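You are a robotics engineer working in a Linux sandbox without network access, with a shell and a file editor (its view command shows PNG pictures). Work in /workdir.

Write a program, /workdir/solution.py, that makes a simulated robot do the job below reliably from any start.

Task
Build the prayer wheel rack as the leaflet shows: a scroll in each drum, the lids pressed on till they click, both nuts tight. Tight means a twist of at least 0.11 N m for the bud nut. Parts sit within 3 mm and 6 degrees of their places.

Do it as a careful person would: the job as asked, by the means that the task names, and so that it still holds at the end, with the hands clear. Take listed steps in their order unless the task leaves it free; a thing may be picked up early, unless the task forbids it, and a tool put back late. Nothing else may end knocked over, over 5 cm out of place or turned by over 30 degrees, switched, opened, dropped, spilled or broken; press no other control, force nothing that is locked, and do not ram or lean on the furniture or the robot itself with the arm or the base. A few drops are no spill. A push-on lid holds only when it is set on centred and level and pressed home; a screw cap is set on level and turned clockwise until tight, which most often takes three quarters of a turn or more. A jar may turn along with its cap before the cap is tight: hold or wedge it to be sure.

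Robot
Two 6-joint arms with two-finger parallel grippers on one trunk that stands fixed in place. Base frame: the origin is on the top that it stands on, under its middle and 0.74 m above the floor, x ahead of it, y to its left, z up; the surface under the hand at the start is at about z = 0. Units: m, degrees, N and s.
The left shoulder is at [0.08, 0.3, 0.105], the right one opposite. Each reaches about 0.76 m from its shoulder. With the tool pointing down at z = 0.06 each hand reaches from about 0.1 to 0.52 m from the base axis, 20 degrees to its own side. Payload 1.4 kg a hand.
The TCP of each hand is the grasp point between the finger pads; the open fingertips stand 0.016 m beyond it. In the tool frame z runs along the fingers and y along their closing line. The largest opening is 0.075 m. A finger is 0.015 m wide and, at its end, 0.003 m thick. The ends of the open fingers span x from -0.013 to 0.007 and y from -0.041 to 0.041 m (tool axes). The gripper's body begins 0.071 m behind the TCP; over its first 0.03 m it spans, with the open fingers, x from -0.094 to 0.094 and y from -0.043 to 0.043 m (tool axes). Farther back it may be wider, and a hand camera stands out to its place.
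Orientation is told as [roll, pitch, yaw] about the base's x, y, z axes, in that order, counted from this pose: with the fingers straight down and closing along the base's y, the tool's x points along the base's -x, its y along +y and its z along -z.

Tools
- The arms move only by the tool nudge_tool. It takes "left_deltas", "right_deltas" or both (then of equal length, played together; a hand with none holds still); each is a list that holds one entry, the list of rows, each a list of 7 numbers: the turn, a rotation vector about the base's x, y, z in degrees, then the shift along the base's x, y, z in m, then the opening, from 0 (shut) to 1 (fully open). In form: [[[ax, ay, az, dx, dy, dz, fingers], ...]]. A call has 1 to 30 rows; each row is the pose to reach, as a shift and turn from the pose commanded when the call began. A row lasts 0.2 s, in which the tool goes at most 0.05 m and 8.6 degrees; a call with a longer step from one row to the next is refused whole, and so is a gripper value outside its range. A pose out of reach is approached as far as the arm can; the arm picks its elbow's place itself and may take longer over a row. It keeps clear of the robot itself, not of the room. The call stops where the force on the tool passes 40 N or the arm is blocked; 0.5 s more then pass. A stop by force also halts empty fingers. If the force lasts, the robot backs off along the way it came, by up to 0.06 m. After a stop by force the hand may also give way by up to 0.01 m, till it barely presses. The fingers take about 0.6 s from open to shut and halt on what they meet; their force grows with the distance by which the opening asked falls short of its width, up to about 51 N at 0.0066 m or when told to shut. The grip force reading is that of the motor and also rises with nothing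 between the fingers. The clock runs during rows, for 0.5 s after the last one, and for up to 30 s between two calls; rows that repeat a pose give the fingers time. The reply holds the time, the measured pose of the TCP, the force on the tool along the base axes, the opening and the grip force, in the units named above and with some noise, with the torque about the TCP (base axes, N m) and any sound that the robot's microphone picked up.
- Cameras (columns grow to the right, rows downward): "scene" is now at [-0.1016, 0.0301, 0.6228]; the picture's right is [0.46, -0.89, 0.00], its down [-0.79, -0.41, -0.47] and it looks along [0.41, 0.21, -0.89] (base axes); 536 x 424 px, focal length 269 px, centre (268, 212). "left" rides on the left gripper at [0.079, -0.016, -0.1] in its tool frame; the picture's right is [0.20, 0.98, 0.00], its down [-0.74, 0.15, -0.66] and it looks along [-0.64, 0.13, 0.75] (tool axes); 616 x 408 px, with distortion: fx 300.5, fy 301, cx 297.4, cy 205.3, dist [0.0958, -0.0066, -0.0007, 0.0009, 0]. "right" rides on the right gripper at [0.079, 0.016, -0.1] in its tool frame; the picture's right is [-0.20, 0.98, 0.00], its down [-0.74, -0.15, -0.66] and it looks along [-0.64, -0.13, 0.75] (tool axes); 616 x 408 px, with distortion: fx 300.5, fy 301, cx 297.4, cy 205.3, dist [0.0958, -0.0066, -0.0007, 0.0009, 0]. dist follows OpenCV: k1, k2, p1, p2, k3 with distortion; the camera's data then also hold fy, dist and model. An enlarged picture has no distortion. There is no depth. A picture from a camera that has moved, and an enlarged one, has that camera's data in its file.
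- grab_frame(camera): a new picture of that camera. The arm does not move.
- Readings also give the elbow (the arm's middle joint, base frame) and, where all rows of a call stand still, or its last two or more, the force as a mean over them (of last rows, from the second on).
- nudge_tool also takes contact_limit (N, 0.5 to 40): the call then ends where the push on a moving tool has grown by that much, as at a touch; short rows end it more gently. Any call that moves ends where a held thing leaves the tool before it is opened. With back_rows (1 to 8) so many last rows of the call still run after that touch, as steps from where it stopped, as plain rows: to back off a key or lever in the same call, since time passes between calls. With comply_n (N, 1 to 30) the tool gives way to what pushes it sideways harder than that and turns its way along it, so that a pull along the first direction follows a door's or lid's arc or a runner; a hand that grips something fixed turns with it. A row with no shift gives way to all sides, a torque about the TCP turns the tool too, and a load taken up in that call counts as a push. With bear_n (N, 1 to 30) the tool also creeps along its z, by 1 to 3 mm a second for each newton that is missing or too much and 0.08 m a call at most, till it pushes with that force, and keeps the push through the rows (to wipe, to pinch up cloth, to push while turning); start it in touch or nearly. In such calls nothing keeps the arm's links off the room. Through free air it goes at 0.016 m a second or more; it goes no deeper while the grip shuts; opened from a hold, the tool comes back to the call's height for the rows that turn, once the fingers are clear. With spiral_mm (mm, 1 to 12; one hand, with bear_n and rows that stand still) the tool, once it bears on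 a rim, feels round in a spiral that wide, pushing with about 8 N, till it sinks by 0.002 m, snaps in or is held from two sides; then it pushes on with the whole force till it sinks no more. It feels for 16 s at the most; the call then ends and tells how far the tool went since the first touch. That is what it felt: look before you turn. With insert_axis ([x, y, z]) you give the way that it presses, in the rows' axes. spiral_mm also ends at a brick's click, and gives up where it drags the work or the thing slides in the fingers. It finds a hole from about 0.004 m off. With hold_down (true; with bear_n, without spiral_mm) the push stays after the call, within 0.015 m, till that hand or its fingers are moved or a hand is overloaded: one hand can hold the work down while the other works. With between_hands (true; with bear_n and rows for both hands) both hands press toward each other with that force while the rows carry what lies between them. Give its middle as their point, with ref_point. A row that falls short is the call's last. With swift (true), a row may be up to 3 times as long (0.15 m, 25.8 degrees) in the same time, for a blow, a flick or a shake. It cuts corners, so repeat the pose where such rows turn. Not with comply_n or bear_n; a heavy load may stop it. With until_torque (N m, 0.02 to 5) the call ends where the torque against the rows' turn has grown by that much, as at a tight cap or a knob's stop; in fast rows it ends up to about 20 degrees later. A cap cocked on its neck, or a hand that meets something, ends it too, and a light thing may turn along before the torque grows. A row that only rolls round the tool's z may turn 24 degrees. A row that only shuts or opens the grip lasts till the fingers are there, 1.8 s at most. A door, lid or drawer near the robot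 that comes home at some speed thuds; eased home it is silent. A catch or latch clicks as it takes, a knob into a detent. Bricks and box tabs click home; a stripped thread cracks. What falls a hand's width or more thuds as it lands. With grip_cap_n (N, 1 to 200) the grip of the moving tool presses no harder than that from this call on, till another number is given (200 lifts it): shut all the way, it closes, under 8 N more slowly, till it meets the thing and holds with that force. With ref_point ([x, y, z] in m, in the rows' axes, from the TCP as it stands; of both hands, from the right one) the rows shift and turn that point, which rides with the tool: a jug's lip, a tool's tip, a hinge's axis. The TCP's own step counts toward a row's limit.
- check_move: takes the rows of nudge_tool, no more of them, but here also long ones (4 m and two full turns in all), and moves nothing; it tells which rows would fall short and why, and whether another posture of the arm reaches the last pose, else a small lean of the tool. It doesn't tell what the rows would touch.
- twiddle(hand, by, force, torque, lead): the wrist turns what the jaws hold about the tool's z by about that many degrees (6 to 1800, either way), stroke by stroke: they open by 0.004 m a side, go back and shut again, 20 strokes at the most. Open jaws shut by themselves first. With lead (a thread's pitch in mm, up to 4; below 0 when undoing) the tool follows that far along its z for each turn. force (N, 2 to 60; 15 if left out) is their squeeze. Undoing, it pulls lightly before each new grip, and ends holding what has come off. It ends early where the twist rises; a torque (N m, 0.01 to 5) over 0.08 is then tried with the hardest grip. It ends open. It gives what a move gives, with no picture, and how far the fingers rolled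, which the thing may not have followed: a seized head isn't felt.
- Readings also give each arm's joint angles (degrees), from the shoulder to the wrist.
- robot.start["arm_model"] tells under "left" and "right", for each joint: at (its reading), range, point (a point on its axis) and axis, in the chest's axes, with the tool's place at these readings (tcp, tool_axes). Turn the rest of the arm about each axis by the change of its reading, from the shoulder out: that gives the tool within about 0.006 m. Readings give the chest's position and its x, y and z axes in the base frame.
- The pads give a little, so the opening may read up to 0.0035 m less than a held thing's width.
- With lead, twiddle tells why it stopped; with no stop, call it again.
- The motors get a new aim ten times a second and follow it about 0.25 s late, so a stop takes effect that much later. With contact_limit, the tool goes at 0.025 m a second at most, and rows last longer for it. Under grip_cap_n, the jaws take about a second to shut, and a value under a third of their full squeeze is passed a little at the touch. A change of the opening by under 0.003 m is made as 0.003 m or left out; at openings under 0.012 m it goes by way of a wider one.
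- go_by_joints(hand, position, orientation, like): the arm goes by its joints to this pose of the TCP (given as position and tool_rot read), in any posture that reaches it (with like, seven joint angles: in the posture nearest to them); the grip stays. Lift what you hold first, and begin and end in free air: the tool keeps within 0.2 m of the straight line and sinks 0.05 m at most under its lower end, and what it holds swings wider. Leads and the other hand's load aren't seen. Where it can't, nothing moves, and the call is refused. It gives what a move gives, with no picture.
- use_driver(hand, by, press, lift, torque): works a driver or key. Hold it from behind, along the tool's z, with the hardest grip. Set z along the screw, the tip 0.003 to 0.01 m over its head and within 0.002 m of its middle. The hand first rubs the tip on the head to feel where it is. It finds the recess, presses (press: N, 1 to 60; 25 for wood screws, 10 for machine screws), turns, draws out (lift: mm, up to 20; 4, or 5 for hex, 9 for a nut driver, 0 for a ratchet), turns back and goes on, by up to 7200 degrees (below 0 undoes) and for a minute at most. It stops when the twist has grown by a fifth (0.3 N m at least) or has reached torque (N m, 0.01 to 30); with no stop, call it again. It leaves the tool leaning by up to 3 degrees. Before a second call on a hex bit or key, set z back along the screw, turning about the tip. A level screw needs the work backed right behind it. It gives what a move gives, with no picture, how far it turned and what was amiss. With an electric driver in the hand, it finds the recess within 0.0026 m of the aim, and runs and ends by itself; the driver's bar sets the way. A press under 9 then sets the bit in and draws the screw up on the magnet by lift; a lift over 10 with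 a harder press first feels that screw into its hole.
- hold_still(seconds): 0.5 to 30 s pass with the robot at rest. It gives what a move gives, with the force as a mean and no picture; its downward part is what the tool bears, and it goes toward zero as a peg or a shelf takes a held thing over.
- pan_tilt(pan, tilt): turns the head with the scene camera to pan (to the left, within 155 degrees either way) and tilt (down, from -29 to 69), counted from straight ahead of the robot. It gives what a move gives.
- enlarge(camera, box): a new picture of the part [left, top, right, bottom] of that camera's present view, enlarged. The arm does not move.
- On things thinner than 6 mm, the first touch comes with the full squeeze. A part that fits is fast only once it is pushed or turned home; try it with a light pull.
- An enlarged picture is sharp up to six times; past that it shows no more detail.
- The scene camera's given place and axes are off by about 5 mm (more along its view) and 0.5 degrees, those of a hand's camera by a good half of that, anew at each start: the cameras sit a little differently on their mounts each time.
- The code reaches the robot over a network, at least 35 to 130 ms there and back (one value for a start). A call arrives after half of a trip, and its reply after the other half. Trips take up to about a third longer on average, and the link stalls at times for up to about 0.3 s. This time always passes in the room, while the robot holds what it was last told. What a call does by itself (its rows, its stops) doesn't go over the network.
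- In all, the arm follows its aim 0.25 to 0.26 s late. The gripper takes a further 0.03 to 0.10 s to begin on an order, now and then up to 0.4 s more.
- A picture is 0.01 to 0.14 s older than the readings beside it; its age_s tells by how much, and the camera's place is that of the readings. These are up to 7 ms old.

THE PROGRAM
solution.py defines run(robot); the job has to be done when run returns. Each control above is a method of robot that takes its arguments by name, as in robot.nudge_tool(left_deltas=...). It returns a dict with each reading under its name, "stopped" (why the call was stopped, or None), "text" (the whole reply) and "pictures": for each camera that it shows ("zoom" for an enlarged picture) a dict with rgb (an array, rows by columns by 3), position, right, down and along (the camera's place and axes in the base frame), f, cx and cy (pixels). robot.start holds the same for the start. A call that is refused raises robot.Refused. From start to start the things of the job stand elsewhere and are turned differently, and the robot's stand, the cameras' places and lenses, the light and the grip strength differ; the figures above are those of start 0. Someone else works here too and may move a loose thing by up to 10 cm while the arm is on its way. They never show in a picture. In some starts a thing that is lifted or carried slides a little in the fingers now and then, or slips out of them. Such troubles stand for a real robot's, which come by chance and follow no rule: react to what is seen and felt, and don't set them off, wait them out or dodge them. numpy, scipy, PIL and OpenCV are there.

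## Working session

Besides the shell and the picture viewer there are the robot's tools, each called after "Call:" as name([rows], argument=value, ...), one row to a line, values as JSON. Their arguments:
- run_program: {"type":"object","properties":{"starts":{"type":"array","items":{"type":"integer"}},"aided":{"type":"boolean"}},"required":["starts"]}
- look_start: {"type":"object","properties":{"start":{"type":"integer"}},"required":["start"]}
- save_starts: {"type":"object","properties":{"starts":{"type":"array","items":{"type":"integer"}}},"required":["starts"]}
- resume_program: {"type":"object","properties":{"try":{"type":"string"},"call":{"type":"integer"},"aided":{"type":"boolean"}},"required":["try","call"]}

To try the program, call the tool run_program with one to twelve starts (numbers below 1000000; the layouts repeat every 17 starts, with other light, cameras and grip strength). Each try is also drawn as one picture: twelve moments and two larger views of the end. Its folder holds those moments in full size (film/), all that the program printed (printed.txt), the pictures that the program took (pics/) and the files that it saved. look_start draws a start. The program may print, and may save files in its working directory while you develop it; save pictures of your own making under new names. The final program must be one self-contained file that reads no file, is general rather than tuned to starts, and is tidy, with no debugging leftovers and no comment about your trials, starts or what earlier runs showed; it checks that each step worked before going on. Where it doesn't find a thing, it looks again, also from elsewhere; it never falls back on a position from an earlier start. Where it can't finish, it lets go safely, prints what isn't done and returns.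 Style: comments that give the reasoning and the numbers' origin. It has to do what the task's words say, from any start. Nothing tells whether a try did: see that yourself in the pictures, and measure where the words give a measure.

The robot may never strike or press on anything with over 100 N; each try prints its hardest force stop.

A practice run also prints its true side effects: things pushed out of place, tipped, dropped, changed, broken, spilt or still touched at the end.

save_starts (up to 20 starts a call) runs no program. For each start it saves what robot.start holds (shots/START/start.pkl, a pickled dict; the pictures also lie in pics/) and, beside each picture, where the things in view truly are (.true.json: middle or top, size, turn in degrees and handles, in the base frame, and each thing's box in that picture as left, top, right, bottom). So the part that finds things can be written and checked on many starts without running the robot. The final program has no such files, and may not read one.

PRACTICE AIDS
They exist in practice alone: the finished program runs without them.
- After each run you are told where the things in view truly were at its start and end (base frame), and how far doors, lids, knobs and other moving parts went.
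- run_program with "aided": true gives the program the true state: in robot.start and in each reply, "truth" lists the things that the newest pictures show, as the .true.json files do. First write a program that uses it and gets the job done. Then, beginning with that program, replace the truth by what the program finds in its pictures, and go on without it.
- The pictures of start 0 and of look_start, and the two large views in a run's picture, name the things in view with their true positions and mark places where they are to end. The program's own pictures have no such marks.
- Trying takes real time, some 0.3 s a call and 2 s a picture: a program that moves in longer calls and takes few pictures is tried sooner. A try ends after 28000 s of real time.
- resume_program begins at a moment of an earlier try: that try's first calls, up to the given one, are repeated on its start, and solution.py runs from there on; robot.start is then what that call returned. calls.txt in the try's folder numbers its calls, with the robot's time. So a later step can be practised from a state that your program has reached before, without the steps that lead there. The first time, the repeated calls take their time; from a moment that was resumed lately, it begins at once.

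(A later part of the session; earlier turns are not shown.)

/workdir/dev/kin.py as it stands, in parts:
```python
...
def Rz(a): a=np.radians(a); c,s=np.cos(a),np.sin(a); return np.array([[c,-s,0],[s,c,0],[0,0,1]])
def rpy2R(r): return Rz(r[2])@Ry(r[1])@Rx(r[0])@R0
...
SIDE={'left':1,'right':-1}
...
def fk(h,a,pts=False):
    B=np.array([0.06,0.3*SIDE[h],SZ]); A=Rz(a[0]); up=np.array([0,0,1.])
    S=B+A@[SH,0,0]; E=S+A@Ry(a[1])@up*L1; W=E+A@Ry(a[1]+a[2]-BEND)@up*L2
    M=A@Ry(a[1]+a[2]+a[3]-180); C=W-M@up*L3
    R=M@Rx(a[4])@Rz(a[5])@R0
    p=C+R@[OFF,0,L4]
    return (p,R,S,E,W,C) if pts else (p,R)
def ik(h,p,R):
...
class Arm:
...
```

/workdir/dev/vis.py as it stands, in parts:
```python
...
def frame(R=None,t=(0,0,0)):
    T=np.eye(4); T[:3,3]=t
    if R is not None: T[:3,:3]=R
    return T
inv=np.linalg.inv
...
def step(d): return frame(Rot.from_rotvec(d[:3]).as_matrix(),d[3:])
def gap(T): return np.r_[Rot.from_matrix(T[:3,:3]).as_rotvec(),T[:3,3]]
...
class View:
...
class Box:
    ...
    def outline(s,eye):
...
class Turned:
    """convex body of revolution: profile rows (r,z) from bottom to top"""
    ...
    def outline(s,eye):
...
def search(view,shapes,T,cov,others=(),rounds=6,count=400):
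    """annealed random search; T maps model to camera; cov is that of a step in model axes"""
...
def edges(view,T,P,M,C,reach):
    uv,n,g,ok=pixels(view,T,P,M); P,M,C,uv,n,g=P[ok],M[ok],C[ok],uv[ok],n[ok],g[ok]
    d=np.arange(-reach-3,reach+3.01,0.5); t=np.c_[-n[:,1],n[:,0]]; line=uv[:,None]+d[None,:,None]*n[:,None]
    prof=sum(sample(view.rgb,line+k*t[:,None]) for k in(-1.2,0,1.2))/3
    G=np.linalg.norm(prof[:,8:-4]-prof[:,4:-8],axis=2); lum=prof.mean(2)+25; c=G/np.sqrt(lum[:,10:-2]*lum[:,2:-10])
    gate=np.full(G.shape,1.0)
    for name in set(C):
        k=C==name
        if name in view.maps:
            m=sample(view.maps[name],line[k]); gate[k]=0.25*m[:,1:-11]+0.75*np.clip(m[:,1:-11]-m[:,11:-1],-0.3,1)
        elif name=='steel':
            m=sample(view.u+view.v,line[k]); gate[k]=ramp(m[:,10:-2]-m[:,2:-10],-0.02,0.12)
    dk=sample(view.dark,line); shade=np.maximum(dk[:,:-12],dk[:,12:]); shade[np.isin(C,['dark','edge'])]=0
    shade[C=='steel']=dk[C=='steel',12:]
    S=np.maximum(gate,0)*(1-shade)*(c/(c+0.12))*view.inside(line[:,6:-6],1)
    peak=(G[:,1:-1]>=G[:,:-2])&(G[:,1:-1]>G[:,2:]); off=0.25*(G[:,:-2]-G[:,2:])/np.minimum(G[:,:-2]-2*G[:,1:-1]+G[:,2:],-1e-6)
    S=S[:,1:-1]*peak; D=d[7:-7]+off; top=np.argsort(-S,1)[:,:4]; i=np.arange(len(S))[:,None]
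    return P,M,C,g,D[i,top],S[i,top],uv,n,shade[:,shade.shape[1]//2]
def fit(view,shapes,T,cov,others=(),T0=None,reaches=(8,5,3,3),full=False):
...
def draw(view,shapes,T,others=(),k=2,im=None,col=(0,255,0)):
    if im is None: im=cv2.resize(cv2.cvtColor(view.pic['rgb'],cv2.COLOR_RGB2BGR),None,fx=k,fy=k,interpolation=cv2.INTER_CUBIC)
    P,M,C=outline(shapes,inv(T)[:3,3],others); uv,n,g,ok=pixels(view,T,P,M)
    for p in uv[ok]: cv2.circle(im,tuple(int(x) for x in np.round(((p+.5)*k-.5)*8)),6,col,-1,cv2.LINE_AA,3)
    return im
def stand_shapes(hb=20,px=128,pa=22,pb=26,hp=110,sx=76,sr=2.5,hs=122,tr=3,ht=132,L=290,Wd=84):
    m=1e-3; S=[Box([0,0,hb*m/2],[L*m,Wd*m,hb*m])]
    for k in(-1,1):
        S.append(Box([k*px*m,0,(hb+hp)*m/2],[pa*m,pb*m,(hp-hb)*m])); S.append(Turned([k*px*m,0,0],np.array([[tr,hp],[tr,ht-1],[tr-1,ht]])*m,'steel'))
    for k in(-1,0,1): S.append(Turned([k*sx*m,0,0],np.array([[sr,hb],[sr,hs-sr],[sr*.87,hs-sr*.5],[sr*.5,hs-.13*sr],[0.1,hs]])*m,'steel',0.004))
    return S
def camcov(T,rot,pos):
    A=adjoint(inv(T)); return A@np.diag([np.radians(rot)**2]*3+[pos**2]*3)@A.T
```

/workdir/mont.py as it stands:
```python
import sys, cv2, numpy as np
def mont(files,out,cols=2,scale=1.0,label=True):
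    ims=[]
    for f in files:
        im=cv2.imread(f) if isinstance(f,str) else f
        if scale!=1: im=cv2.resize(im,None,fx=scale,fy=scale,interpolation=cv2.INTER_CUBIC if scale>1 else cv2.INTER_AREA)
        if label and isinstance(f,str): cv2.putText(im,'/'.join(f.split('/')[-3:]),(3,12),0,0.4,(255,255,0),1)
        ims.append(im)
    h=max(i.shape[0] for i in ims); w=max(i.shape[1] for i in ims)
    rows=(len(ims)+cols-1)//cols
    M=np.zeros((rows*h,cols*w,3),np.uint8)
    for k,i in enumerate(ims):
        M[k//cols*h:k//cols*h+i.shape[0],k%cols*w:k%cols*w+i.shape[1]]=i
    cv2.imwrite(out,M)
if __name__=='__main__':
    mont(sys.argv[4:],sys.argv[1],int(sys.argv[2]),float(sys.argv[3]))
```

View /tmp/m.png

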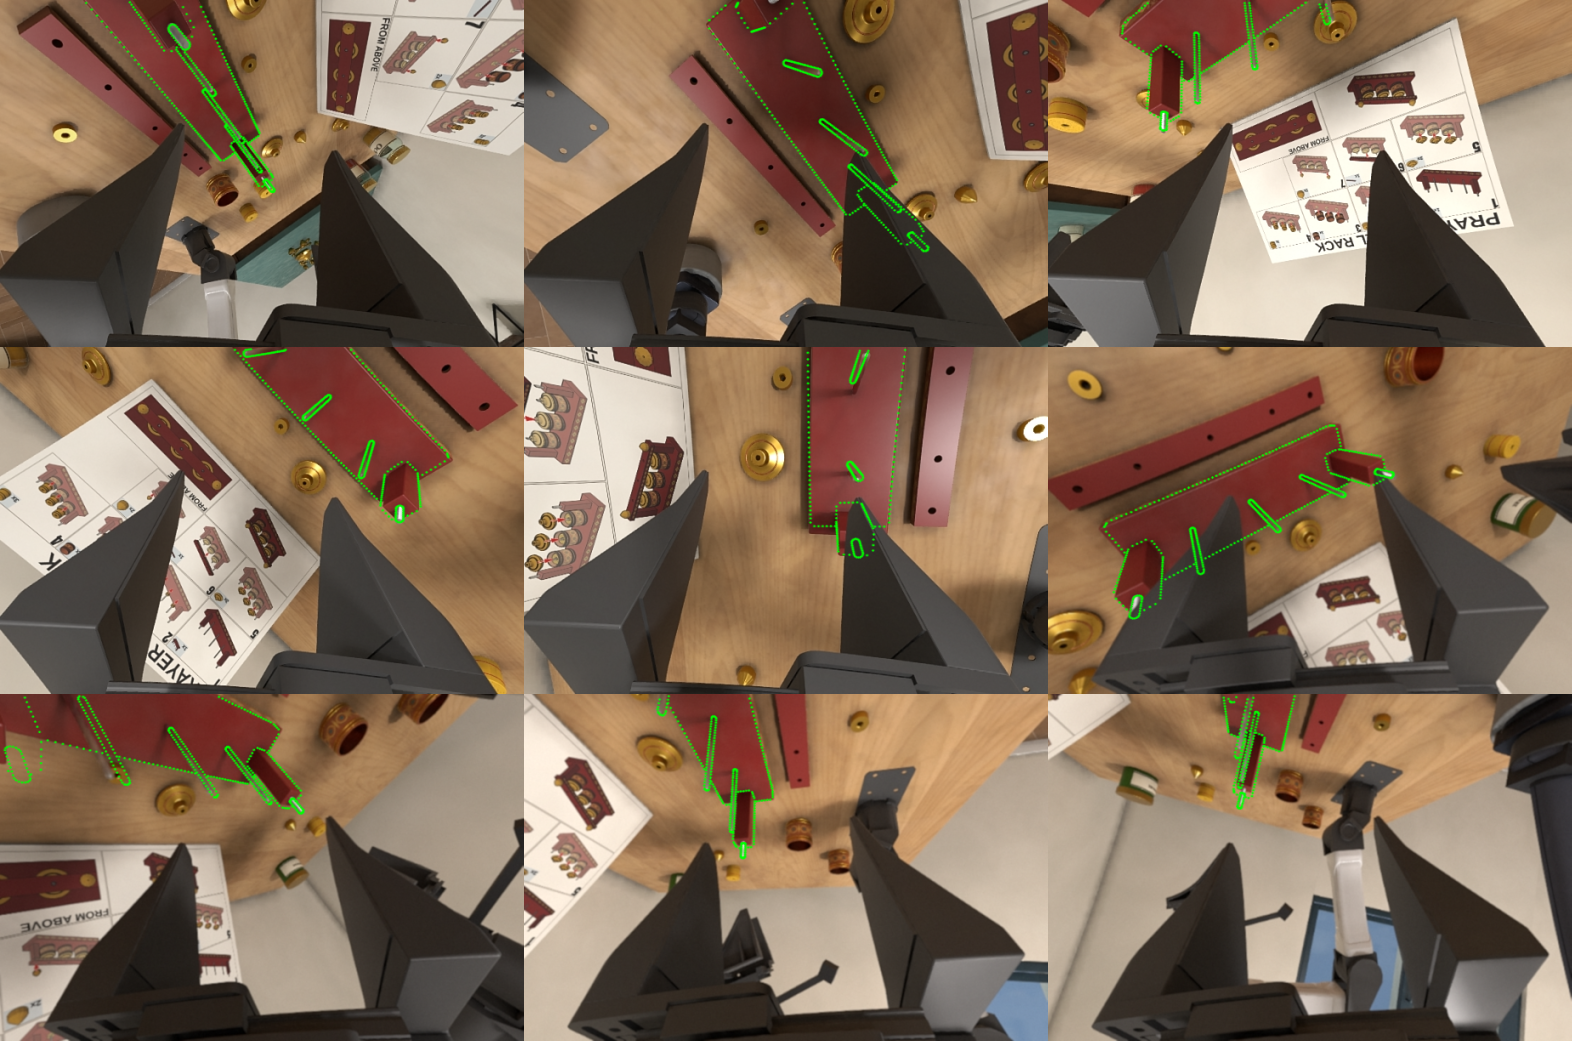

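```bash
cd /workdir; cat > dev/dims.py <<'EOF'
from vis import *
from scipy.spatial import cKDTree
def refine(make,dims,free,obs,iters=6,reaches=(6,4,3),minshare=0.35):
    """obs: list of [view,T,cov,T0]"""
    dims=dict(dims)
    for it in range(iters):
        S=make(**dims); A=np.eye(len(free))*0.05; b=np.zeros(len(free)); shares=[]; rs=[]
        for o in obs:
            v,T,cov,T0=o[:4]; others=o[4] if len(o)>4 else ()
            res=fit(v,S,T,cov,others,T0=T0,reaches=reaches,full=True)
            if len(res)<5: continue
            T,c,sh,n,F=res; o[1]=T; shares.append(sh)
            if sh<minshare: continue
            eye=inv(T)[:3,3]; P0,M0,_=outline(S,eye,others); D=[]
            g=np.linalg.norm(F['J'][:,3:],axis=1)
            for k in free:
                d=dict(dims); d[k]+=0.01; P1,M1,_=outline(make(**d),eye,others)
                j=cKDTree(np.c_[P1,M1*0.003]).query(np.c_[F['P'],F['M']*0.003])[1]
                D.append(np.clip(((P1[j]-F['P'])*F['M']).sum(1)/0.01,-0.002,0.002)*g)
            D=np.array(D).T; w=F['w']; J=F['J']; H=J.T@(J*w[:,None])+inv(cov); B=J.T@(D*w[:,None])
            A+=D.T@(D*w[:,None])-B.T@np.linalg.solve(H,B); b+=D.T@(w*F['res'])-B.T@np.linalg.solve(H,J.T@(w*F['res'])); rs.append(np.sqrt((w*F['res']**2).sum()/w.sum()))
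        x=np.linalg.solve(A,b)
        for k,dx in zip(free,x): dims[k]+=float(dx)
        print(it,'share %.2f rms %.3f'%(np.median(shares),np.median(rs)),{k:round(dims[k],2) for k in free})
    print('sd',np.round(np.sqrt(np.diag(inv(A))),2))
    return dims
EOF
cat > dev/t2.py <<'EOF'
import sys; sys.path[:0]=['/workdir/dev','/workdir']
from kin import *; from vis import *; from dims import refine; import pickle,time; from mont import mont
np.set_printoptions(linewidth=250,precision=2,suppress=True)
dims=dict(hb=20,px=128,pa=22,pb=26,hp=110,sx=76,sr=2.5,hs=122,tr=3,ht=132,L=290,Wd=84)
data=[]
for s in (1,11):
    st,LOG,FR=pickle.load(open(f'runs/007_start{s}/log.pkl','rb'))
    t=[t for t in st['truth'] if t['name']=='wheel stand'][0]; W=frame(Rz(t['yaw']),[*t['centre'][:2],0])
    data+=[(s,l,W,View(l[3]['pictures'][l[0]])) for l in LOG]
for rnd in range(2):
    S=stand_shapes(**dims); obs=[]
    for s,l,W,v in data:
        T0=inv(v.T)@W; cov=camcov(T0,4,0.012); T,sc=search(v,S,T0,cov); T=fit(v,S,T,cov,T0=T0)[0]; obs.append([v,T,cov,T0])
    dims=refine(stand_shapes,dims,[k for k in dims if k!='L'],obs,5)
S=stand_shapes(**dims); out=[]
for (s,l,W,v),o in zip(data,obs):
    T,c,sh,n=fit(v,S,o[1],o[2],T0=o[3]); out.append(dict(s=s,h=l[0],qc=l[1],r=l[2],W=W,Tread=v.T,T=T,cov=c,share=sh,n=n))
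print(np.array([o['share'] for o in out]))
pickle.dump(out,open('dev/calib.pkl','wb'))
mont([draw(o[0],S,o[1],k=2) for o in (obs[12],obs[36],obs[70],obs[84])],'/tmp/m.png',2,0.65)
EOF
time python3 dev/t2.py
```

```text
0 share 0.56 rms 0.503 {'hb': 21.38, 'px': 128.26, 'pa': 21.92, 'pb': 25.14, 'hp': 110.06, 'sx': 76.24, 'sr': 2.52, 'hs': 121.58, 'tr': 2.88, 'ht': 132.14, 'Wd': 83.61}
1 share 0.58 rms 0.508 {'hb': 22.85, 'px': 128.55, 'pa': 21.91, 'pb': 24.1, 'hp': 109.96, 'sx': 76.44, 'sr': 2.53, 'hs': 121.12, 'tr': 2.79, 'ht': 132.19, 'Wd': 83.23}
2 share 0.61 rms 0.499 {'hb': 24.3, 'px': 128.85, 'pa': 21.89, 'pb': 23.01, 'hp': 109.83, 'sx': 76.62, 'sr': 2.54, 'hs': 120.8, 'tr': 2.73, 'ht': 132.26, 'Wd': 82.93}
3 share 0.65 rms 0.472 {'hb': 25.7, 'px': 129.14, 'pa': 21.84, 'pb': 22.21, 'hp': 109.59, 'sx': 76.79, 'sr': 2.55, 'hs': 120.43, 'tr': 2.68, 'ht': 132.28, 'Wd': 82.63}
4 share 0.68 rms 0.441 {'hb': 26.79, 'px': 129.17, 'pa': 21.8, 'pb': 21.85, 'hp': 109.3, 'sx': 76.82, 'sr': 2.54, 'hs': 120.0, 'tr': 2.67, 'ht': 132.28, 'Wd': 82.29}
sd [0.09 0.05 0.05 0.05 0.08 0.04 0.01 0.08 0.02 0.08 0.06]
0 share 0.70 rms 0.415 {'hb': 27.43, 'px': 129.14, 'pa': 21.83, 'pb': 21.66, 'hp': 109.16, 'sx': 76.79, 'sr': 2.54, 'hs': 119.75, 'tr': 2.72, 'ht': 132.31, 'Wd': 82.18}
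1 share 0.71 rms 0.402 {'hb': 27.67, 'px': 129.07, 'pa': 21.84, 'pb': 21.58, 'hp': 109.04, 'sx': 76.74, 'sr': 2.54, 'hs': 119.51, 'tr': 2.75, 'ht': 132.34, 'Wd': 82.14}
2 share 0.71 rms 0.402 {'hb': 27.79, 'px': 129.0, 'pa': 21.84, 'pb': 21.53, 'hp': 108.97, 'sx': 76.7, 'sr': 2.54, 'hs': 119.38, 'tr': 2.78, 'ht': 132.48, 'Wd': 82.13}
3 share 0.71 rms 0.398 {'hb': 27.73, 'px': 128.93, 'pa': 21.82, 'pb': 21.52, 'hp': 108.84, 'sx': 76.67, 'sr': 2.54, 'hs': 119.19, 'tr': 2.79, 'ht': 132.55, 'Wd': 82.17}
4 share 0.71 rms 0.398 {'hb': 27.62, 'px': 128.87, 'pa': 21.8, 'pb': 21.51, 'hp': 108.74, 'sx': 76.62, 'sr': 2.53, 'hs': 119.08, 'tr': 2.8, 'ht': 132.68, 'Wd': 82.24}
sd [0.08 0.05 0.05 0.05 0.06 0.03 0.01 0.06 0.02 0.07 0.05]
[0.8  0.66 0.76 0.76 0.73 0.66 0.63 0.74 0.84 0.74 0.65 0.8  0.79 0.39 0.78 0.7  0.73 0.69 0.73 0.73 0.73 0.65 0.66 0.68 0.43 0.72 0.71 0.68 0.63 0.6  0.61 0.71 0.72 0.69 0.69 0.7  0.73 0.6  0.67 0.8  0.77 0.74 0.76 0.69 0.71 0.78 0.5  0.45 0.75
 0.33 0.72 0.67 0.83 0.71 0.79 0.53 0.71 0.59 0.72 0.7  0.77 0.76 0.78 0.81 0.76 0.77 0.73 0.73 0.74 0.72 0.72 0.68 0.77 0.72 0.74 0.74 0.76 0.75 0.77 0.68 0.72 0.61 0.62 0.71 0.68 0.72 0.74 0.78 0.72 0.67 0.7  0.69 0.72 0.77 0.66 0.8  0.68 0.69
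 0.65 0.67 0.62 0.83 0.78 0.7 ]
real	1m23.153s
user	1m21.791s
sys	0m1.719s
```

View /tmp/m.png

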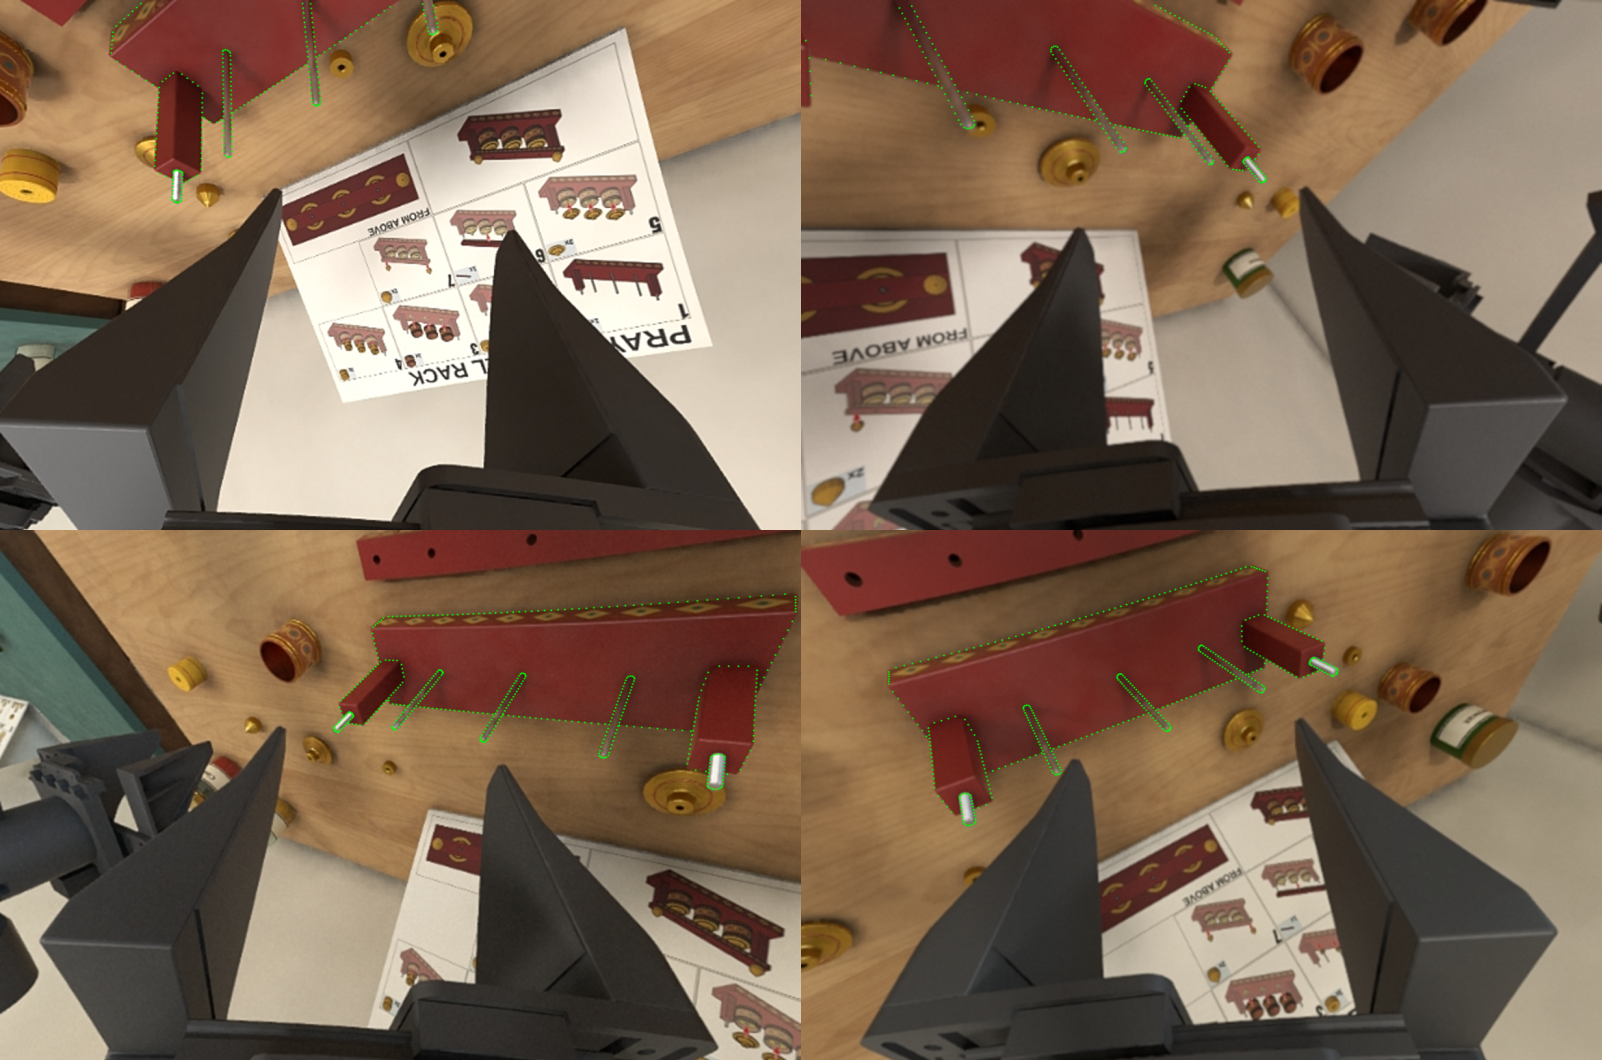

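```bash
cd /workdir
python3 - <<'EOF'
import cv2
from mont import mont
a=cv2.imread('runs/005_start1/pics/024_zoom.png'); b=cv2.imread('runs/005_start1/pics/021_zoom.png'); c=cv2.imread('runs/003_start1/pics/006_zoom.png')
f=lambda i:cv2.resize(i,(600,450),interpolation=cv2.INTER_CUBIC)
mont([f(a[200:360,90:330]),f(b[60:210,440:616]),f(c[200:290,400:520])],'/tmp/m.png',3,0.85)
EOF
```

```text
(no output)
```

View /tmp/m.png

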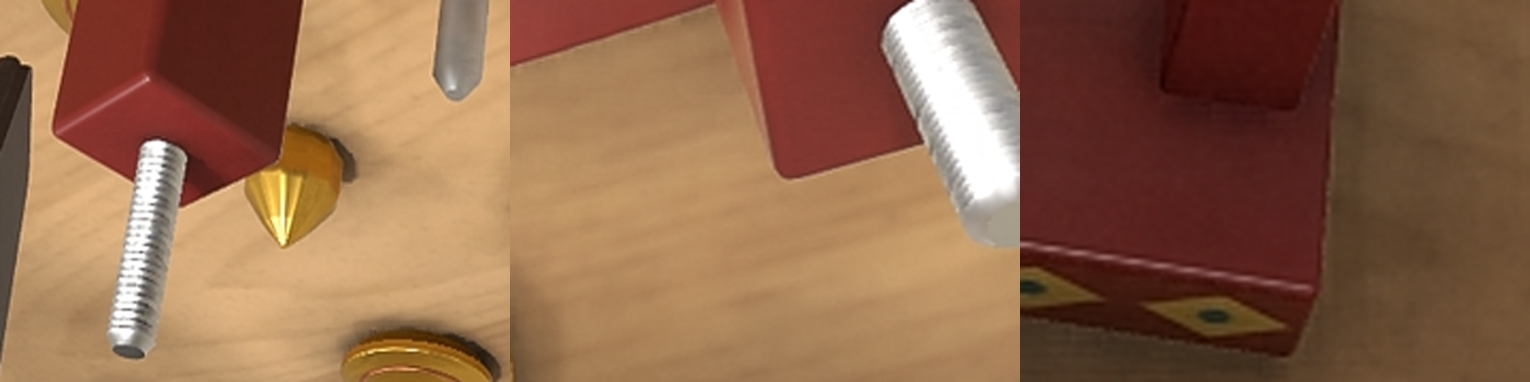

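```bash
cd /workdir; python3 - <<'EOF'
import re
s=open('dev/vis.py').read()
s=s[:s.index('def stand_shapes')]+'''def stand_shapes(hb=27,px=128.5,pa=22,pb=22,hp=108.5,sx=76.5,sr=2.5,hs=119,tr=2.9,ht=132,L=290,Wd=84,bv=1,cone=2.5):
    m=1e-3; S=[Box([0,0,hb*m/2],[L*m,Wd*m,hb*m],bevel=bv*m)]
    for k in(-1,1):
        S.append(Box([k*px*m,0,(hb+hp)*m/2],[pa*m,pb*m,(hp-hb)*m],bevel=bv*m)); S.append(Turned([k*px*m,0,0],np.array([[tr,hp],[tr,ht-1.5],[tr-1.1,ht]])*m,'steel'))
    for k in(-1,0,1): S.append(Turned([k*sx*m,0,0],np.array([[sr,hb],[sr,hs-cone],[0.8,hs]])*m,'steel',0.004))
    return S
'''+s[s.index('def camcov'):]
open('dev/vis.py','w').write(s)
EOF
cat > dev/t3.py <<'EOF'
import sys; sys.path[:0]=['/workdir/dev','/workdir']
from kin import *; from vis import *; import pickle,time; from mont import mont
from scipy.spatial import cKDTree
np.set_printoptions(linewidth=250,precision=2,suppress=True)
dims=dict(hb=27,px=128.5,pa=22,pb=22,hp=108.5,sx=76.5,sr=2.5,hs=119,tr=2.9,ht=132,L=290,Wd=84,bv=1,cone=2.5)
cal=pickle.load(open('dev/calib.pkl','rb')); views=[]
for s in (1,11):
    st,LOG,FR=pickle.load(open(f'runs/007_start{s}/log.pkl','rb')); views+=[View(l[3]['pictures'][l[0]]) for l in LOG]
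free=[k for k in dims if k not in('L',)]; S=stand_shapes(**dims); nf=len(free)
rows=[]
for o,v in zip(cal,views):
    T0=inv(v.T)@o['W']; cov=camcov(T0,4,0.012); T,c,sh,n,F=fit(v,S,o['T'],cov,T0=T0,reaches=(5,3,3),full=True)
    if sh<0.55: continue
    eye=inv(T)[:3,3]; g=np.linalg.norm(F['J'][:,3:],axis=1); D=[]
    for k in free:
        d=dict(dims); d[k]+=0.01; P1,M1,_=outline(stand_shapes(**d),eye); j=cKDTree(np.c_[P1,M1*0.003]).query(np.c_[F['P'],F['M']*0.003])[1]
        D.append(np.clip(((P1[j]-F['P'])*F['M']).sum(1)/0.01,-0.002,0.002)*g)
    red=F['C']=='red'; low=red&(F['P'][:,2]<0.002)
    q=(F['uv']-v.c)/v.f; qn=(q*F['n']).sum(1); I=np.c_[qn*3,F['n'],qn*(q**2).sum(1)*3]  # f %, cx, cy, k1/100
    rows.append(((o['s'],o['h']),np.array(D).T,np.c_[red&~low,low,~red]*1.0,I,F,cov))
cams=sorted(set(r[0] for r in rows))
for mode in ('dims+bias','all'):
    N=nf+3+16; A=np.eye(N)*0.05; b=np.zeros(N)
    for key,D,Bi,I,F,cov in rows:
        X=np.zeros((len(D),N)); X[:,:nf]=D; X[:,nf:nf+3]=Bi; k=cams.index(key)
        if mode=='all': X[:,nf+3+4*k:nf+7+4*k]=I
        w=F['w']; J=F['J']; H=J.T@(J*w[:,None])+inv(cov); B=J.T@(X*w[:,None])
        A+=X.T@(X*w[:,None])-B.T@np.linalg.solve(H,B); b+=X.T@(w*F['res'])-B.T@np.linalg.solve(H,J.T@(w*F['res']))
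    x=np.linalg.solve(A,b); print(mode,{k:round(dims[k]+float(d),2) for k,d in zip(free,x)},'bias',x[nf:nf+3]); print(x[nf+3:].reshape(4,4))
EOF
time python3 dev/t3.py
```

```text
dims+bias {'hb': 26.65, 'px': 128.26, 'pa': 22.28, 'pb': 22.11, 'hp': 107.84, 'sx': 76.28, 'sr': 2.53, 'hs': 118.3, 'tr': 2.88, 'ht': 131.44, 'Wd': 84.12, 'bv': 1.82, 'cone': 2.86} bias [-0.14 -0.31 -0.03]
[[0. 0. 0. 0.]
 [0. 0. 0. 0.]
 [0. 0. 0. 0.]
 [0. 0. 0. 0.]]
all {'hb': 26.68, 'px': 128.35, 'pa': 22.24, 'pb': 22.09, 'hp': 107.84, 'sx': 76.37, 'sr': 2.54, 'hs': 118.4, 'tr': 2.89, 'ht': 131.44, 'Wd': 84.14, 'bv': 1.64, 'cone': 2.84} bias [-0.18 -0.36 -0.04]
[[ 0.58  0.12 -0.6   0.33]
 [ 0.55  0.11 -1.84  0.36]
 [ 0.89 -0.46 -1.64  0.6 ]
 [ 0.58  0.08 -0.37  0.3 ]]
real	0m7.997s
user	0m7.102s
sys	0m1.045s
```

```bash
cd /workdir; python3 - <<'EOF'
s=open('dev/vis.py').read()
s=s.replace('hb=27,px=128.5,pa=22,pb=22,hp=108.5,sx=76.5,sr=2.5,hs=119,tr=2.9,ht=132,L=290,Wd=84,bv=1,cone=2.5','hb=26.5,px=128,pa=22,pb=22,hp=108,sx=76,sr=2.5,hs=118.5,tr=2.9,ht=131.7,L=290,Wd=84,bv=1.6,cone=2.9')
s=s.replace("D=d[7:-7]+off;","D=d[7:-7]+off+0.17*(C=='red')[:,None];")
open('dev/vis.py','w').write(s)
EOF
cat > dev/t4.py <<'EOF'
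import sys; sys.path[:0]=['/workdir/dev','/workdir']
from kin import *; from vis import *; import pickle,time
from scipy.optimize import least_squares
np.set_printoptions(linewidth=250,precision=2,suppress=True)
cal=pickle.load(open('dev/calib.pkl','rb')); views=[]
for s in (1,11):
    st,LOG,FR=pickle.load(open(f'runs/007_start{s}/log.pkl','rb')); views+=[View(l[3]['pictures'][l[0]]) for l in LOG]
S=stand_shapes()
for o,v in zip(cal,views):
    T0=inv(v.T)@o['W']; o['T'],o['cov'],o['share'],n=fit(v,S,o['T'],camcov(T0,4,0.012),T0=T0,reaches=(5,3,3))
    h=o['h']; o['q']=ik(h,np.array(o['r'][h+'_position']),rpy2R(o['r'][h+'_tool_rot']))
pickle.dump(cal,open('dev/calib.pkl','wb'))
def torque(h,a):
    def U(a):
        p,R,Sh,E,W,C=fk(h,a,True); G=C+R[:,2]*0.06
        return 9.81*(1.5*(Sh[2]+E[2])/2+1.0*(E[2]+W[2])/2+0.45*W[2]+0.4*C[2]+0.75*G[2])
    return np.array([-(U(a+np.eye(6)[i]*0.01)-U(a))/np.radians(0.01) for i in range(6)])
for s in (1,11):
  for h in SIDE:
    O=[o for o in cal if o['s']==s and o['h']==h]
    for a,b in zip(O,O[1:]): b['dir']=np.sign(b['qc']-a['qc'])
    O[0]['dir']=np.zeros(6); O=[o for o in O if o['share']>0.58]
    p,R=fk(h,O[0]['q']); Mt=inv(frame(R,p))@O[0]['Tread']
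    for o in O: o['tau']=torque(h,o['q']); o['Li']=inv(np.linalg.cholesky(o['cov']))
    if s==1 and h=='left': print('tau range',np.min([o['tau'] for o in O],0),np.max([o['tau'] for o in O],0), 'sd',np.median([np.sqrt(np.diag(o['cov'])) for o in O],0)*[57,57,57,1e3,1e3,1e3])
    for mode in ('off','off+flex','off+flex+play','off+flex+play+dir'):
        def pred(x,o):
            q=o['q']+x[:6]
            if 'flex' in mode: q=q+x[15:21]*o['tau']
            if 'play' in mode: q=q+x[21:27]*np.tanh(o['tau']/0.05)*[0,1,0,1,1,0]
            if 'dir' in mode: q=q+x[27:33]*o['dir']
            p,R=fk(h,q); C=frame(R,p)@Mt@step(np.r_[np.radians(x[6:9]),x[9:12]*1e-3]); W=o['W']@step(np.r_[0,0,np.radians(x[12]),x[13:15]*1e-3,0])
            return inv(C)@W
        sig=np.r_[[3]*6,[.4]*3,[3]*3,.3,.3,.3,[2]*6,[1]*6,[1]*6]
        f=lambda x:np.r_[np.concatenate([o['Li']@gap(inv(o['T'])@pred(x,o)) for o in O]),x/sig]
        r=least_squares(f,np.zeros(33),loss='soft_l1',f_scale=3); x=r.x
        E=np.array([gap(pred(x,o)@inv(o['T'])) for o in O]); tip=np.array([gap(inv(o['T'])@pred(x,o)@frame(t=[0,0,.1]))[3:]-[0,0,.1] for o in O])
        print(s,h,mode,'chi %.2f'%np.sqrt(np.mean(r.fun**2)),'rot',np.degrees(E[:,:3]).std(0),'tip',tip.std(0)*1e3)
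        if mode!='off+flex+play': print('     off',x[:6],'mount',x[6:12],*(['\n     flex',x[15:21]] if 'flex' in mode else []),*(['play',x[21:27],'dir',x[27:]] if 'play' in mode else []))
EOF
time python3 dev/t4.py
```

```text
tau range [-0.   -0.57  5.04  0.09 -0.14 -0.  ] [-0.    6.43  5.86  0.81  0.24 -0.  ] sd [0.11 0.13 0.07 0.25 0.17 0.44]
1 left off chi 8.11 rot [0.55 0.21 0.25] tip [1.95 1.58 2.11]
     off [ 0.58 -0.14  0.18  0.72 -0.69 -0.06] mount [ 0.34  0.03  0.23 -4.6  -0.78  7.61]
1 left off+flex chi 8.15 rot [0.56 0.22 0.24] tip [1.86 1.61 1.96]
     off [ 0.54 -0.32 -0.89  0.87 -0.63  0.07] mount [ 0.39  0.    0.19 -4.54 -1.25  8.71] 
     flex [0.   0.04 0.16 0.19 0.2  0.  ]
1 left off+flex+play chi 7.70 rot [0.6  0.24 0.25] tip [1.85 1.47 2.09]
1 left off+flex+play+dir chi 3.74 rot [0.59 0.24 0.22] tip [1.76 1.13 2.05]
     off [ 0.49 -0.09 -1.62 -0.52 -0.7   0.19] mount [ 0.43  0.05  0.24 -4.65 -1.4   8.55] 
     flex [0.   0.08 0.25 0.23 0.81 0.  ] play [-0.   -0.14  0.    1.33  0.06 -0.  ] dir [-0.22 -0.08 -0.08  0.03  0.05  0.03]
1 right off chi 9.62 rot [0.45 0.48 0.44] tip [2.14 1.35 1.49]
     off [ 3.34  1.28 -2.19 -4.46  1.45 -0.13] mount [-0.59 -0.15 -0.07 -1.11 -1.36  1.19]
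1 right off+flex chi 9.12 rot [0.41 0.46 0.35] tip [2.17 1.27 1.53]
     off [ 3.26 -0.34 -0.61 -4.66  1.39 -0.18] mount [-0.29 -0.1  -0.02 -1.26 -1.76  4.07] 
     flex [-0.    0.08 -0.15  0.46  2.27  0.  ]
1 right off+flex+play chi 8.89 rot [0.44 0.49 0.37] tip [2.23 1.3  1.55]
1 right off+flex+play+dir chi 7.40 rot [0.35 0.36 0.3 ] tip [1.87 1.17 1.35]
     off [ 3.45  0.26 -1.76 -4.36  1.32 -0.27] mount [-0.25 -0.17 -0.11 -0.63 -1.17  2.21] 
     flex [-0.    0.05  0.04  0.26  1.12 -0.  ] play [ 0.    0.03  0.   -0.58  0.2  -0.  ] dir [-0.12 -0.03 -0.04  0.09  0.09  0.1 ]
11 left off chi 5.37 rot [0.47 0.29 0.25] tip [0.89 1.01 1.15]
     off [-0.59  0.18 -0.24  0.12  0.9  -0.51] mount [-0.03  0.11  0.29 -3.59 -2.64 -0.01]
11 left off+flex chi 5.22 rot [0.46 0.28 0.22] tip [1.   1.05 1.28]
     off [-0.59 -0.54 -0.97  0.03  0.92 -0.52] mount [ 0.03  0.1   0.28 -3.57 -3.5   1.61] 
     flex [-0.    0.08  0.13  0.63  0.64  0.  ]
11 left off+flex+play chi 5.41 rot [0.47 0.29 0.23] tip [0.96 1.11 1.28]
11 left off+flex+play+dir chi 3.66 rot [0.46 0.3  0.2 ] tip [0.99 0.75 1.25]
     off [-0.54 -0.29 -0.23 -0.18  0.84  0.01] mount [ 0.02  0.16  0.34 -3.86 -2.96  0.53] 
     flex [ 0.    0.05  0.03  0.45  0.52 -0.  ] play [-0.   -0.03  0.   -0.02  0.11  0.  ] dir [-0.14 -0.03 -0.06 -0.02 -0.02 -0.58]
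11 right off chi 7.46 rot [0.58 0.33 0.31] tip [1.75 1.46 2.14]
     off [ 0.55 -0.12  0.15  0.28 -1.65 -0.3 ] mount [ 0.05 -0.01 -0.06  1.43  1.2   2.19]
11 right off+flex chi 7.15 rot [0.62 0.36 0.32] tip [1.76 1.29 1.87]
     off [ 0.47 -0.07  0.34 -0.31 -1.57 -0.28] mount [ 0.06 -0.01 -0.07  1.5   2.51  0.64] 
     flex [-0.    0.02  0.02  0.2  -1.14  0.  ]
11 right off+flex+play chi 6.71 rot [0.54 0.33 0.29] tip [1.79 1.19 1.97]
11 right off+flex+play+dir chi 3.88 rot [0.57 0.33 0.28] tip [1.65 1.15 2.02]
     off [ 0.49  0.39 -0.33  0.06 -1.53 -0.65] mount [-0.08 -0.05 -0.09  1.34  1.05  0.59] 
     flex [ 0.    0.01  0.07  0.06 -1.2   0.  ] play [ 0.   -0.17 -0.   -0.01  0.18  0.  ] dir [-0.21  0.02 -0.02  0.01 -0.03  0.4 ]
real	0m31.793s
user	0m30.996s
sys	0m0.948s
```

```bash
cd /workdir; cat > dev/t5.py <<'EOF'
import sys; sys.path[:0]=['/workdir/dev','/workdir']
from kin import *; from vis import *; import pickle,time
from scipy.optimize import least_squares
np.set_printoptions(linewidth=250,precision=2,suppress=True)
cal=pickle.load(open('dev/calib.pkl','rb')); views=[]
for s in (1,11):
    st,LOG,FR=pickle.load(open(f'runs/007_start{s}/log.pkl','rb')); views+=[View(l[3]['pictures'][l[0]]) for l in LOG]
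S=stand_shapes()
for o,v in zip(cal,views):
    T0=inv(v.T)@o['W']; o['T'],o['cov'],o['share'],n,F=fit(v,S,o['T'],camcov(T0,4,0.012),T0=T0,reaches=(3,),full=True)
    q=(F['uv']-v.c)/v.f; qn=(q*F['n']).sum(1); I=np.c_[qn*3,F['n'],qn*(q**2).sum(1)*3]
    X=np.c_[F['J'],I,F['res']]*np.sqrt(F['w'])[:,None]; o['U']=np.linalg.qr(X,mode='r'); o['v']=v
def torque(h,a):
    def U(a):
        p,R,Sh,E,W,C=fk(h,a,True); G=C+R@[0.015,0,0.06]
        return 9.81*(1.5*(Sh[2]+E[2])/2+1.0*(E[2]+W[2])/2+0.45*W[2]+0.4*C[2]+0.75*G[2])
    return np.array([-(U(a+np.eye(6)[i]*0.01)-U(a))/np.radians(0.01) for i in range(6)])
for s in (1,11):
  for h in SIDE:
    O=[o for o in cal if o['s']==s and o['h']==h]
    for a,b in zip(O,O[1:]): b['dir']=np.sign(b['qc']-a['qc'])
    O[0]['dir']=np.zeros(6); O=[o for o in O if o['share']>0.58]
    p,R=fk(h,O[0]['q']); Mt=inv(frame(R,p))@O[0]['Tread']
    for o in O: o['tau']=torque(h,o['q'])
    for mode in ('flex','flex+lens'):
        def pred(x,o,e=0):
            q=o['q']+x[:6]+x[15:21]*o['tau']+e
            p,R=fk(h,q); C=frame(R,p)@Mt@step(np.r_[np.radians(x[6:9]),x[9:12]*1e-3]); W=o['W']@step(np.r_[0,0,np.radians(x[12]),x[13:15]*1e-3,0])
            return inv(C)@W
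        x=np.zeros(25); sig=np.r_[[3]*6,[.3]*3,[3]*3,.3,.3,.3,[1]*6,np.array([2,3,3,1])*(1 if 'lens' in mode else 1e-3)]
        E=np.zeros((len(O),6)); se=np.array([.25,.1,.1,.1,.25,.3])
        for it in range(4):
            A=np.diag(1/sig**2); b=-x/sig**2; keep=[]; tot=[]
            for o,e in zip(O,E):
                f=lambda x,e:o['U']@np.r_[gap(inv(o['T'])@pred(x,o,e)),x[21:25],-1]
                r=f(x,e); Jx=np.array([(f(x+1e-3*d,e)-r)/1e-3 for d in np.eye(25)]).T; Je=np.array([(f(x,e+1e-3*d)-r)/1e-3 for d in np.eye(6)]).T
                H=Je.T@Je+np.diag(1/se**2); B=Je.T@Jx; g=-Je.T@r-e/se**2
                A+=Jx.T@Jx-B.T@np.linalg.solve(H,B); b+=-Jx.T@r-B.T@np.linalg.solve(H,g); keep.append((H,B,g)); tot.append((r[:-1]**2).sum())
            dx=np.linalg.solve(A,b); x+=dx
            for e,(H,B,g) in zip(E,keep): e+=np.linalg.solve(H,g-B@dx)
        print(s,h,mode,'cost %.1f'%np.mean(tot),'off',x[:6],'mount',x[6:12],'flex',x[16:20],'lens',x[21:],'\n     joint noise',E.std(0))
    if (s,h) in((1,'left'),(11,'right')):
        for j in (0,3,4,5): print('   j',j,' '.join('%s%.2f/%.2f'%('-+'[int(o['dir'][j]>0)],o['tau'][j],e[j]+x[15+j]*o['tau'][j]) for o,e in sorted(zip(O,E),key=lambda t:t[0]['tau'][j])))
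EOF
time python3 dev/t5.py
```

```text
1 left flex cost 13.9 off [ 0.11 -0.06  0.43  0.49 -0.25  0.28] mount [ 0.5  -0.04  0.08 -4.57  0.2   6.73] flex [ 0.03 -0.05  0.01 -0.14] lens [-0.  0. -0. -0.] 
     joint noise [0.19 0.1  0.09 0.13 0.26 0.21]
1 left flex+lens cost 13.2 off [ 0.07 -0.05  0.65  0.45 -0.2   0.37] mount [ 0.67  0.02  0.12 -4.28  0.03  7.28] flex [ 0.03 -0.08  0.01 -0.19] lens [-0.07  0.72 -1.32  0.  ] 
     joint noise [0.19 0.09 0.09 0.12 0.25 0.2 ]
   j 0 --0.00/0.17 --0.00/0.01 +-0.00/-0.59 +-0.00/0.14 --0.00/0.19 --0.00/0.08 --0.00/0.05 +-0.00/-0.05 +-0.00/0.04 --0.00/-0.02 +-0.00/-0.20 +-0.00/-0.28 --0.00/-0.12 --0.00/0.18 +-0.00/-0.19 --0.00/0.07 +-0.00/-0.03 --0.00/0.08 +-0.00/-0.02 --0.00/-0.09 --0.00/0.45 --0.00/-0.01 +-0.00/0.07 --0.00/0.10
   j 3 +0.05/-0.18 +0.17/-0.05 +0.20/0.27 -0.25/-0.05 -0.31/-0.05 +0.31/-0.09 -0.38/-0.03 +0.41/0.01 +0.42/0.36 +0.43/0.11 -0.44/0.07 +0.45/-0.07 +0.47/0.13 -0.47/-0.09 -0.50/-0.03 +0.51/0.02 +0.55/0.04 +0.55/0.00 -0.61/-0.15 -0.62/-0.07 -0.62/-0.08 -0.71/-0.08 -0.72/0.04 -0.75/0.10
   j 4 +-0.23/0.17 +-0.23/0.22 --0.22/0.05 +-0.18/-0.15 +-0.17/-0.07 +-0.15/-0.02 +-0.11/0.31 +-0.06/-0.07 --0.04/-0.02 +-0.04/0.05 -0.04/-0.47 -0.06/0.10 +0.07/0.18 -0.09/-0.42 +0.11/-0.51 +0.17/-0.23 +0.18/0.33 +0.18/0.23 +0.18/0.39 -0.18/0.25 -0.22/-0.01 -0.27/0.17 -0.27/-0.37 -0.31/-0.28
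   j 5 +-0.06/-0.15 +-0.06/-0.40 +-0.06/0.01 +-0.05/-0.05 +-0.05/0.01 +-0.05/-0.04 +-0.05/0.15 +-0.05/-0.04 +-0.04/0.13 +-0.04/-0.02 +-0.03/0.25 +-0.01/-0.08 +0.02/0.20 +0.02/0.17 +0.03/0.15 +0.03/-0.29 +0.04/-0.29 +0.04/0.19 +0.04/0.12 +0.04/0.14 +0.04/0.42 +0.06/-0.31 -0.06/-0.21 +0.08/-0.04
1 right flex cost 21.6 off [ 3.08 -3.31  7.43 -6.5   0.35 -0.88] mount [-0.13  0.02  0.06 -0.91  6.35 -4.8 ] flex [ 0.18 -0.82 -0.06  1.42] lens [-0. -0. -0. -0.] 
     joint noise [0.23 0.13 0.13 0.16 0.23 0.45]
1 right flex+lens cost 18.4 off [ 3.13 -3.07  7.91 -6.52  0.32 -0.93] mount [ 0.32 -0.05  0.02 -1.71  6.25 -4.37] flex [ 0.16 -0.91 -0.11  1.26] lens [ 0.01 -1.12 -3.36  0.44] 
     joint noise [0.23 0.13 0.13 0.14 0.23 0.43]
11 left flex cost 8.6 off [-0.88  0.02 -0.35 -0.02  1.17 -1.01] mount [ 0.16  0.12  0.23 -3.66 -2.62 -0.76] flex [0.03 0.01 0.08 1.14] lens [-0. -0. -0.  0.] 
     joint noise [0.13 0.07 0.06 0.08 0.16 0.15]
11 left flex+lens cost 7.3 off [-0.91  0.06 -0.55  0.01  1.17 -1.04] mount [ 0.31  0.06  0.19 -3.97 -2.85 -0.86] flex [0.02 0.05 0.03 1.27] lens [ 0.09 -1.09 -0.95  0.04] 
     joint noise [0.14 0.07 0.06 0.09 0.16 0.16]
11 right flex cost 13.1 off [ 0.84  0.58 -0.47 -0.1  -1.94  0.16] mount [-0.14  0.14  0.1   0.72  1.06 -0.19] flex [-0.    0.07  0.06 -0.32] lens [ 0. -0. -0. -0.] 
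     joint noise [0.16 0.08 0.08 0.1  0.23 0.19]
11 right flex+lens cost 12.9 off [ 0.83  0.56 -0.34 -0.15 -1.94  0.15] mount [-0.07  0.1   0.07  0.44  1.03  0.23] flex [-0.01  0.06  0.06 -0.45] lens [-0.05 -0.71 -0.54 -0.09] 
     joint noise [0.16 0.08 0.08 0.1  0.23 0.18]
   j 0 --0.00/-0.05 +-0.00/-0.15 +-0.00/0.02 --0.00/0.30 --0.00/0.17 +-0.00/0.10 --0.00/0.30 +-0.00/-0.25 --0.00/0.27 +-0.00/0.00 +-0.00/-0.28 --0.00/0.15 +-0.00/-0.19 --0.00/0.12 --0.00/0.05 --0.00/0.18 +-0.00/0.03 --0.00/-0.11 +-0.00/-0.11 +-0.00/-0.17 --0.00/0.06 --0.00/0.01 +-0.00/-0.17 --0.00/0.03 +-0.00/-0.19 +-0.00/-0.07
   j 3 -0.15/-0.04 +0.18/0.03 -0.25/-0.09 +0.29/0.08 -0.31/-0.23 -0.33/0.10 -0.33/0.02 +0.37/0.16 +0.38/-0.04 +0.39/0.13 +0.40/0.18 -0.42/0.16 -0.44/0.05 -0.45/-0.17 +0.46/0.17 +0.47/0.07 -0.56/0.03 +0.56/-0.05 -0.57/-0.03 -0.59/-0.02 +0.64/0.03 -0.71/-0.00 -0.74/0.03 -0.76/-0.00 +0.79/0.05 -0.85/0.14
   j 4 +-0.21/0.21 +-0.21/-0.13 --0.20/-0.17 +-0.19/0.09 --0.16/-0.14 +-0.14/-0.25 +-0.12/0.33 +-0.10/0.60 --0.08/0.18 --0.07/0.00 +-0.05/0.33 --0.05/0.08 +-0.05/0.11 +0.00/-0.43 +0.01/-0.06 +0.07/0.08 +0.11/-0.12 -0.15/0.15 -0.19/-0.19 -0.22/0.04 -0.23/-0.28 +0.24/0.26 -0.27/-0.11 -0.27/-0.26 -0.27/-0.29 -0.29/-0.36
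   j 5 +-0.06/0.14 +-0.05/0.01 +-0.05/0.02 +-0.05/0.23 +-0.05/-0.62 +-0.05/0.05 +-0.05/-0.19 +-0.05/-0.10 +-0.05/0.02 +-0.04/0.26 +-0.04/-0.05 +-0.03/-0.04 +-0.03/0.05 +-0.03/0.06 +-0.03/0.06 +-0.02/-0.03 +-0.02/0.36 -0.02/-0.11 +0.02/0.12 +0.03/0.11 +0.05/-0.01 +0.06/-0.14 +0.06/0.04 +0.07/-0.27 +0.08/-0.05 +0.08/0.10
real	0m5.906s
user	0m5.126s
sys	0m0.984s
```

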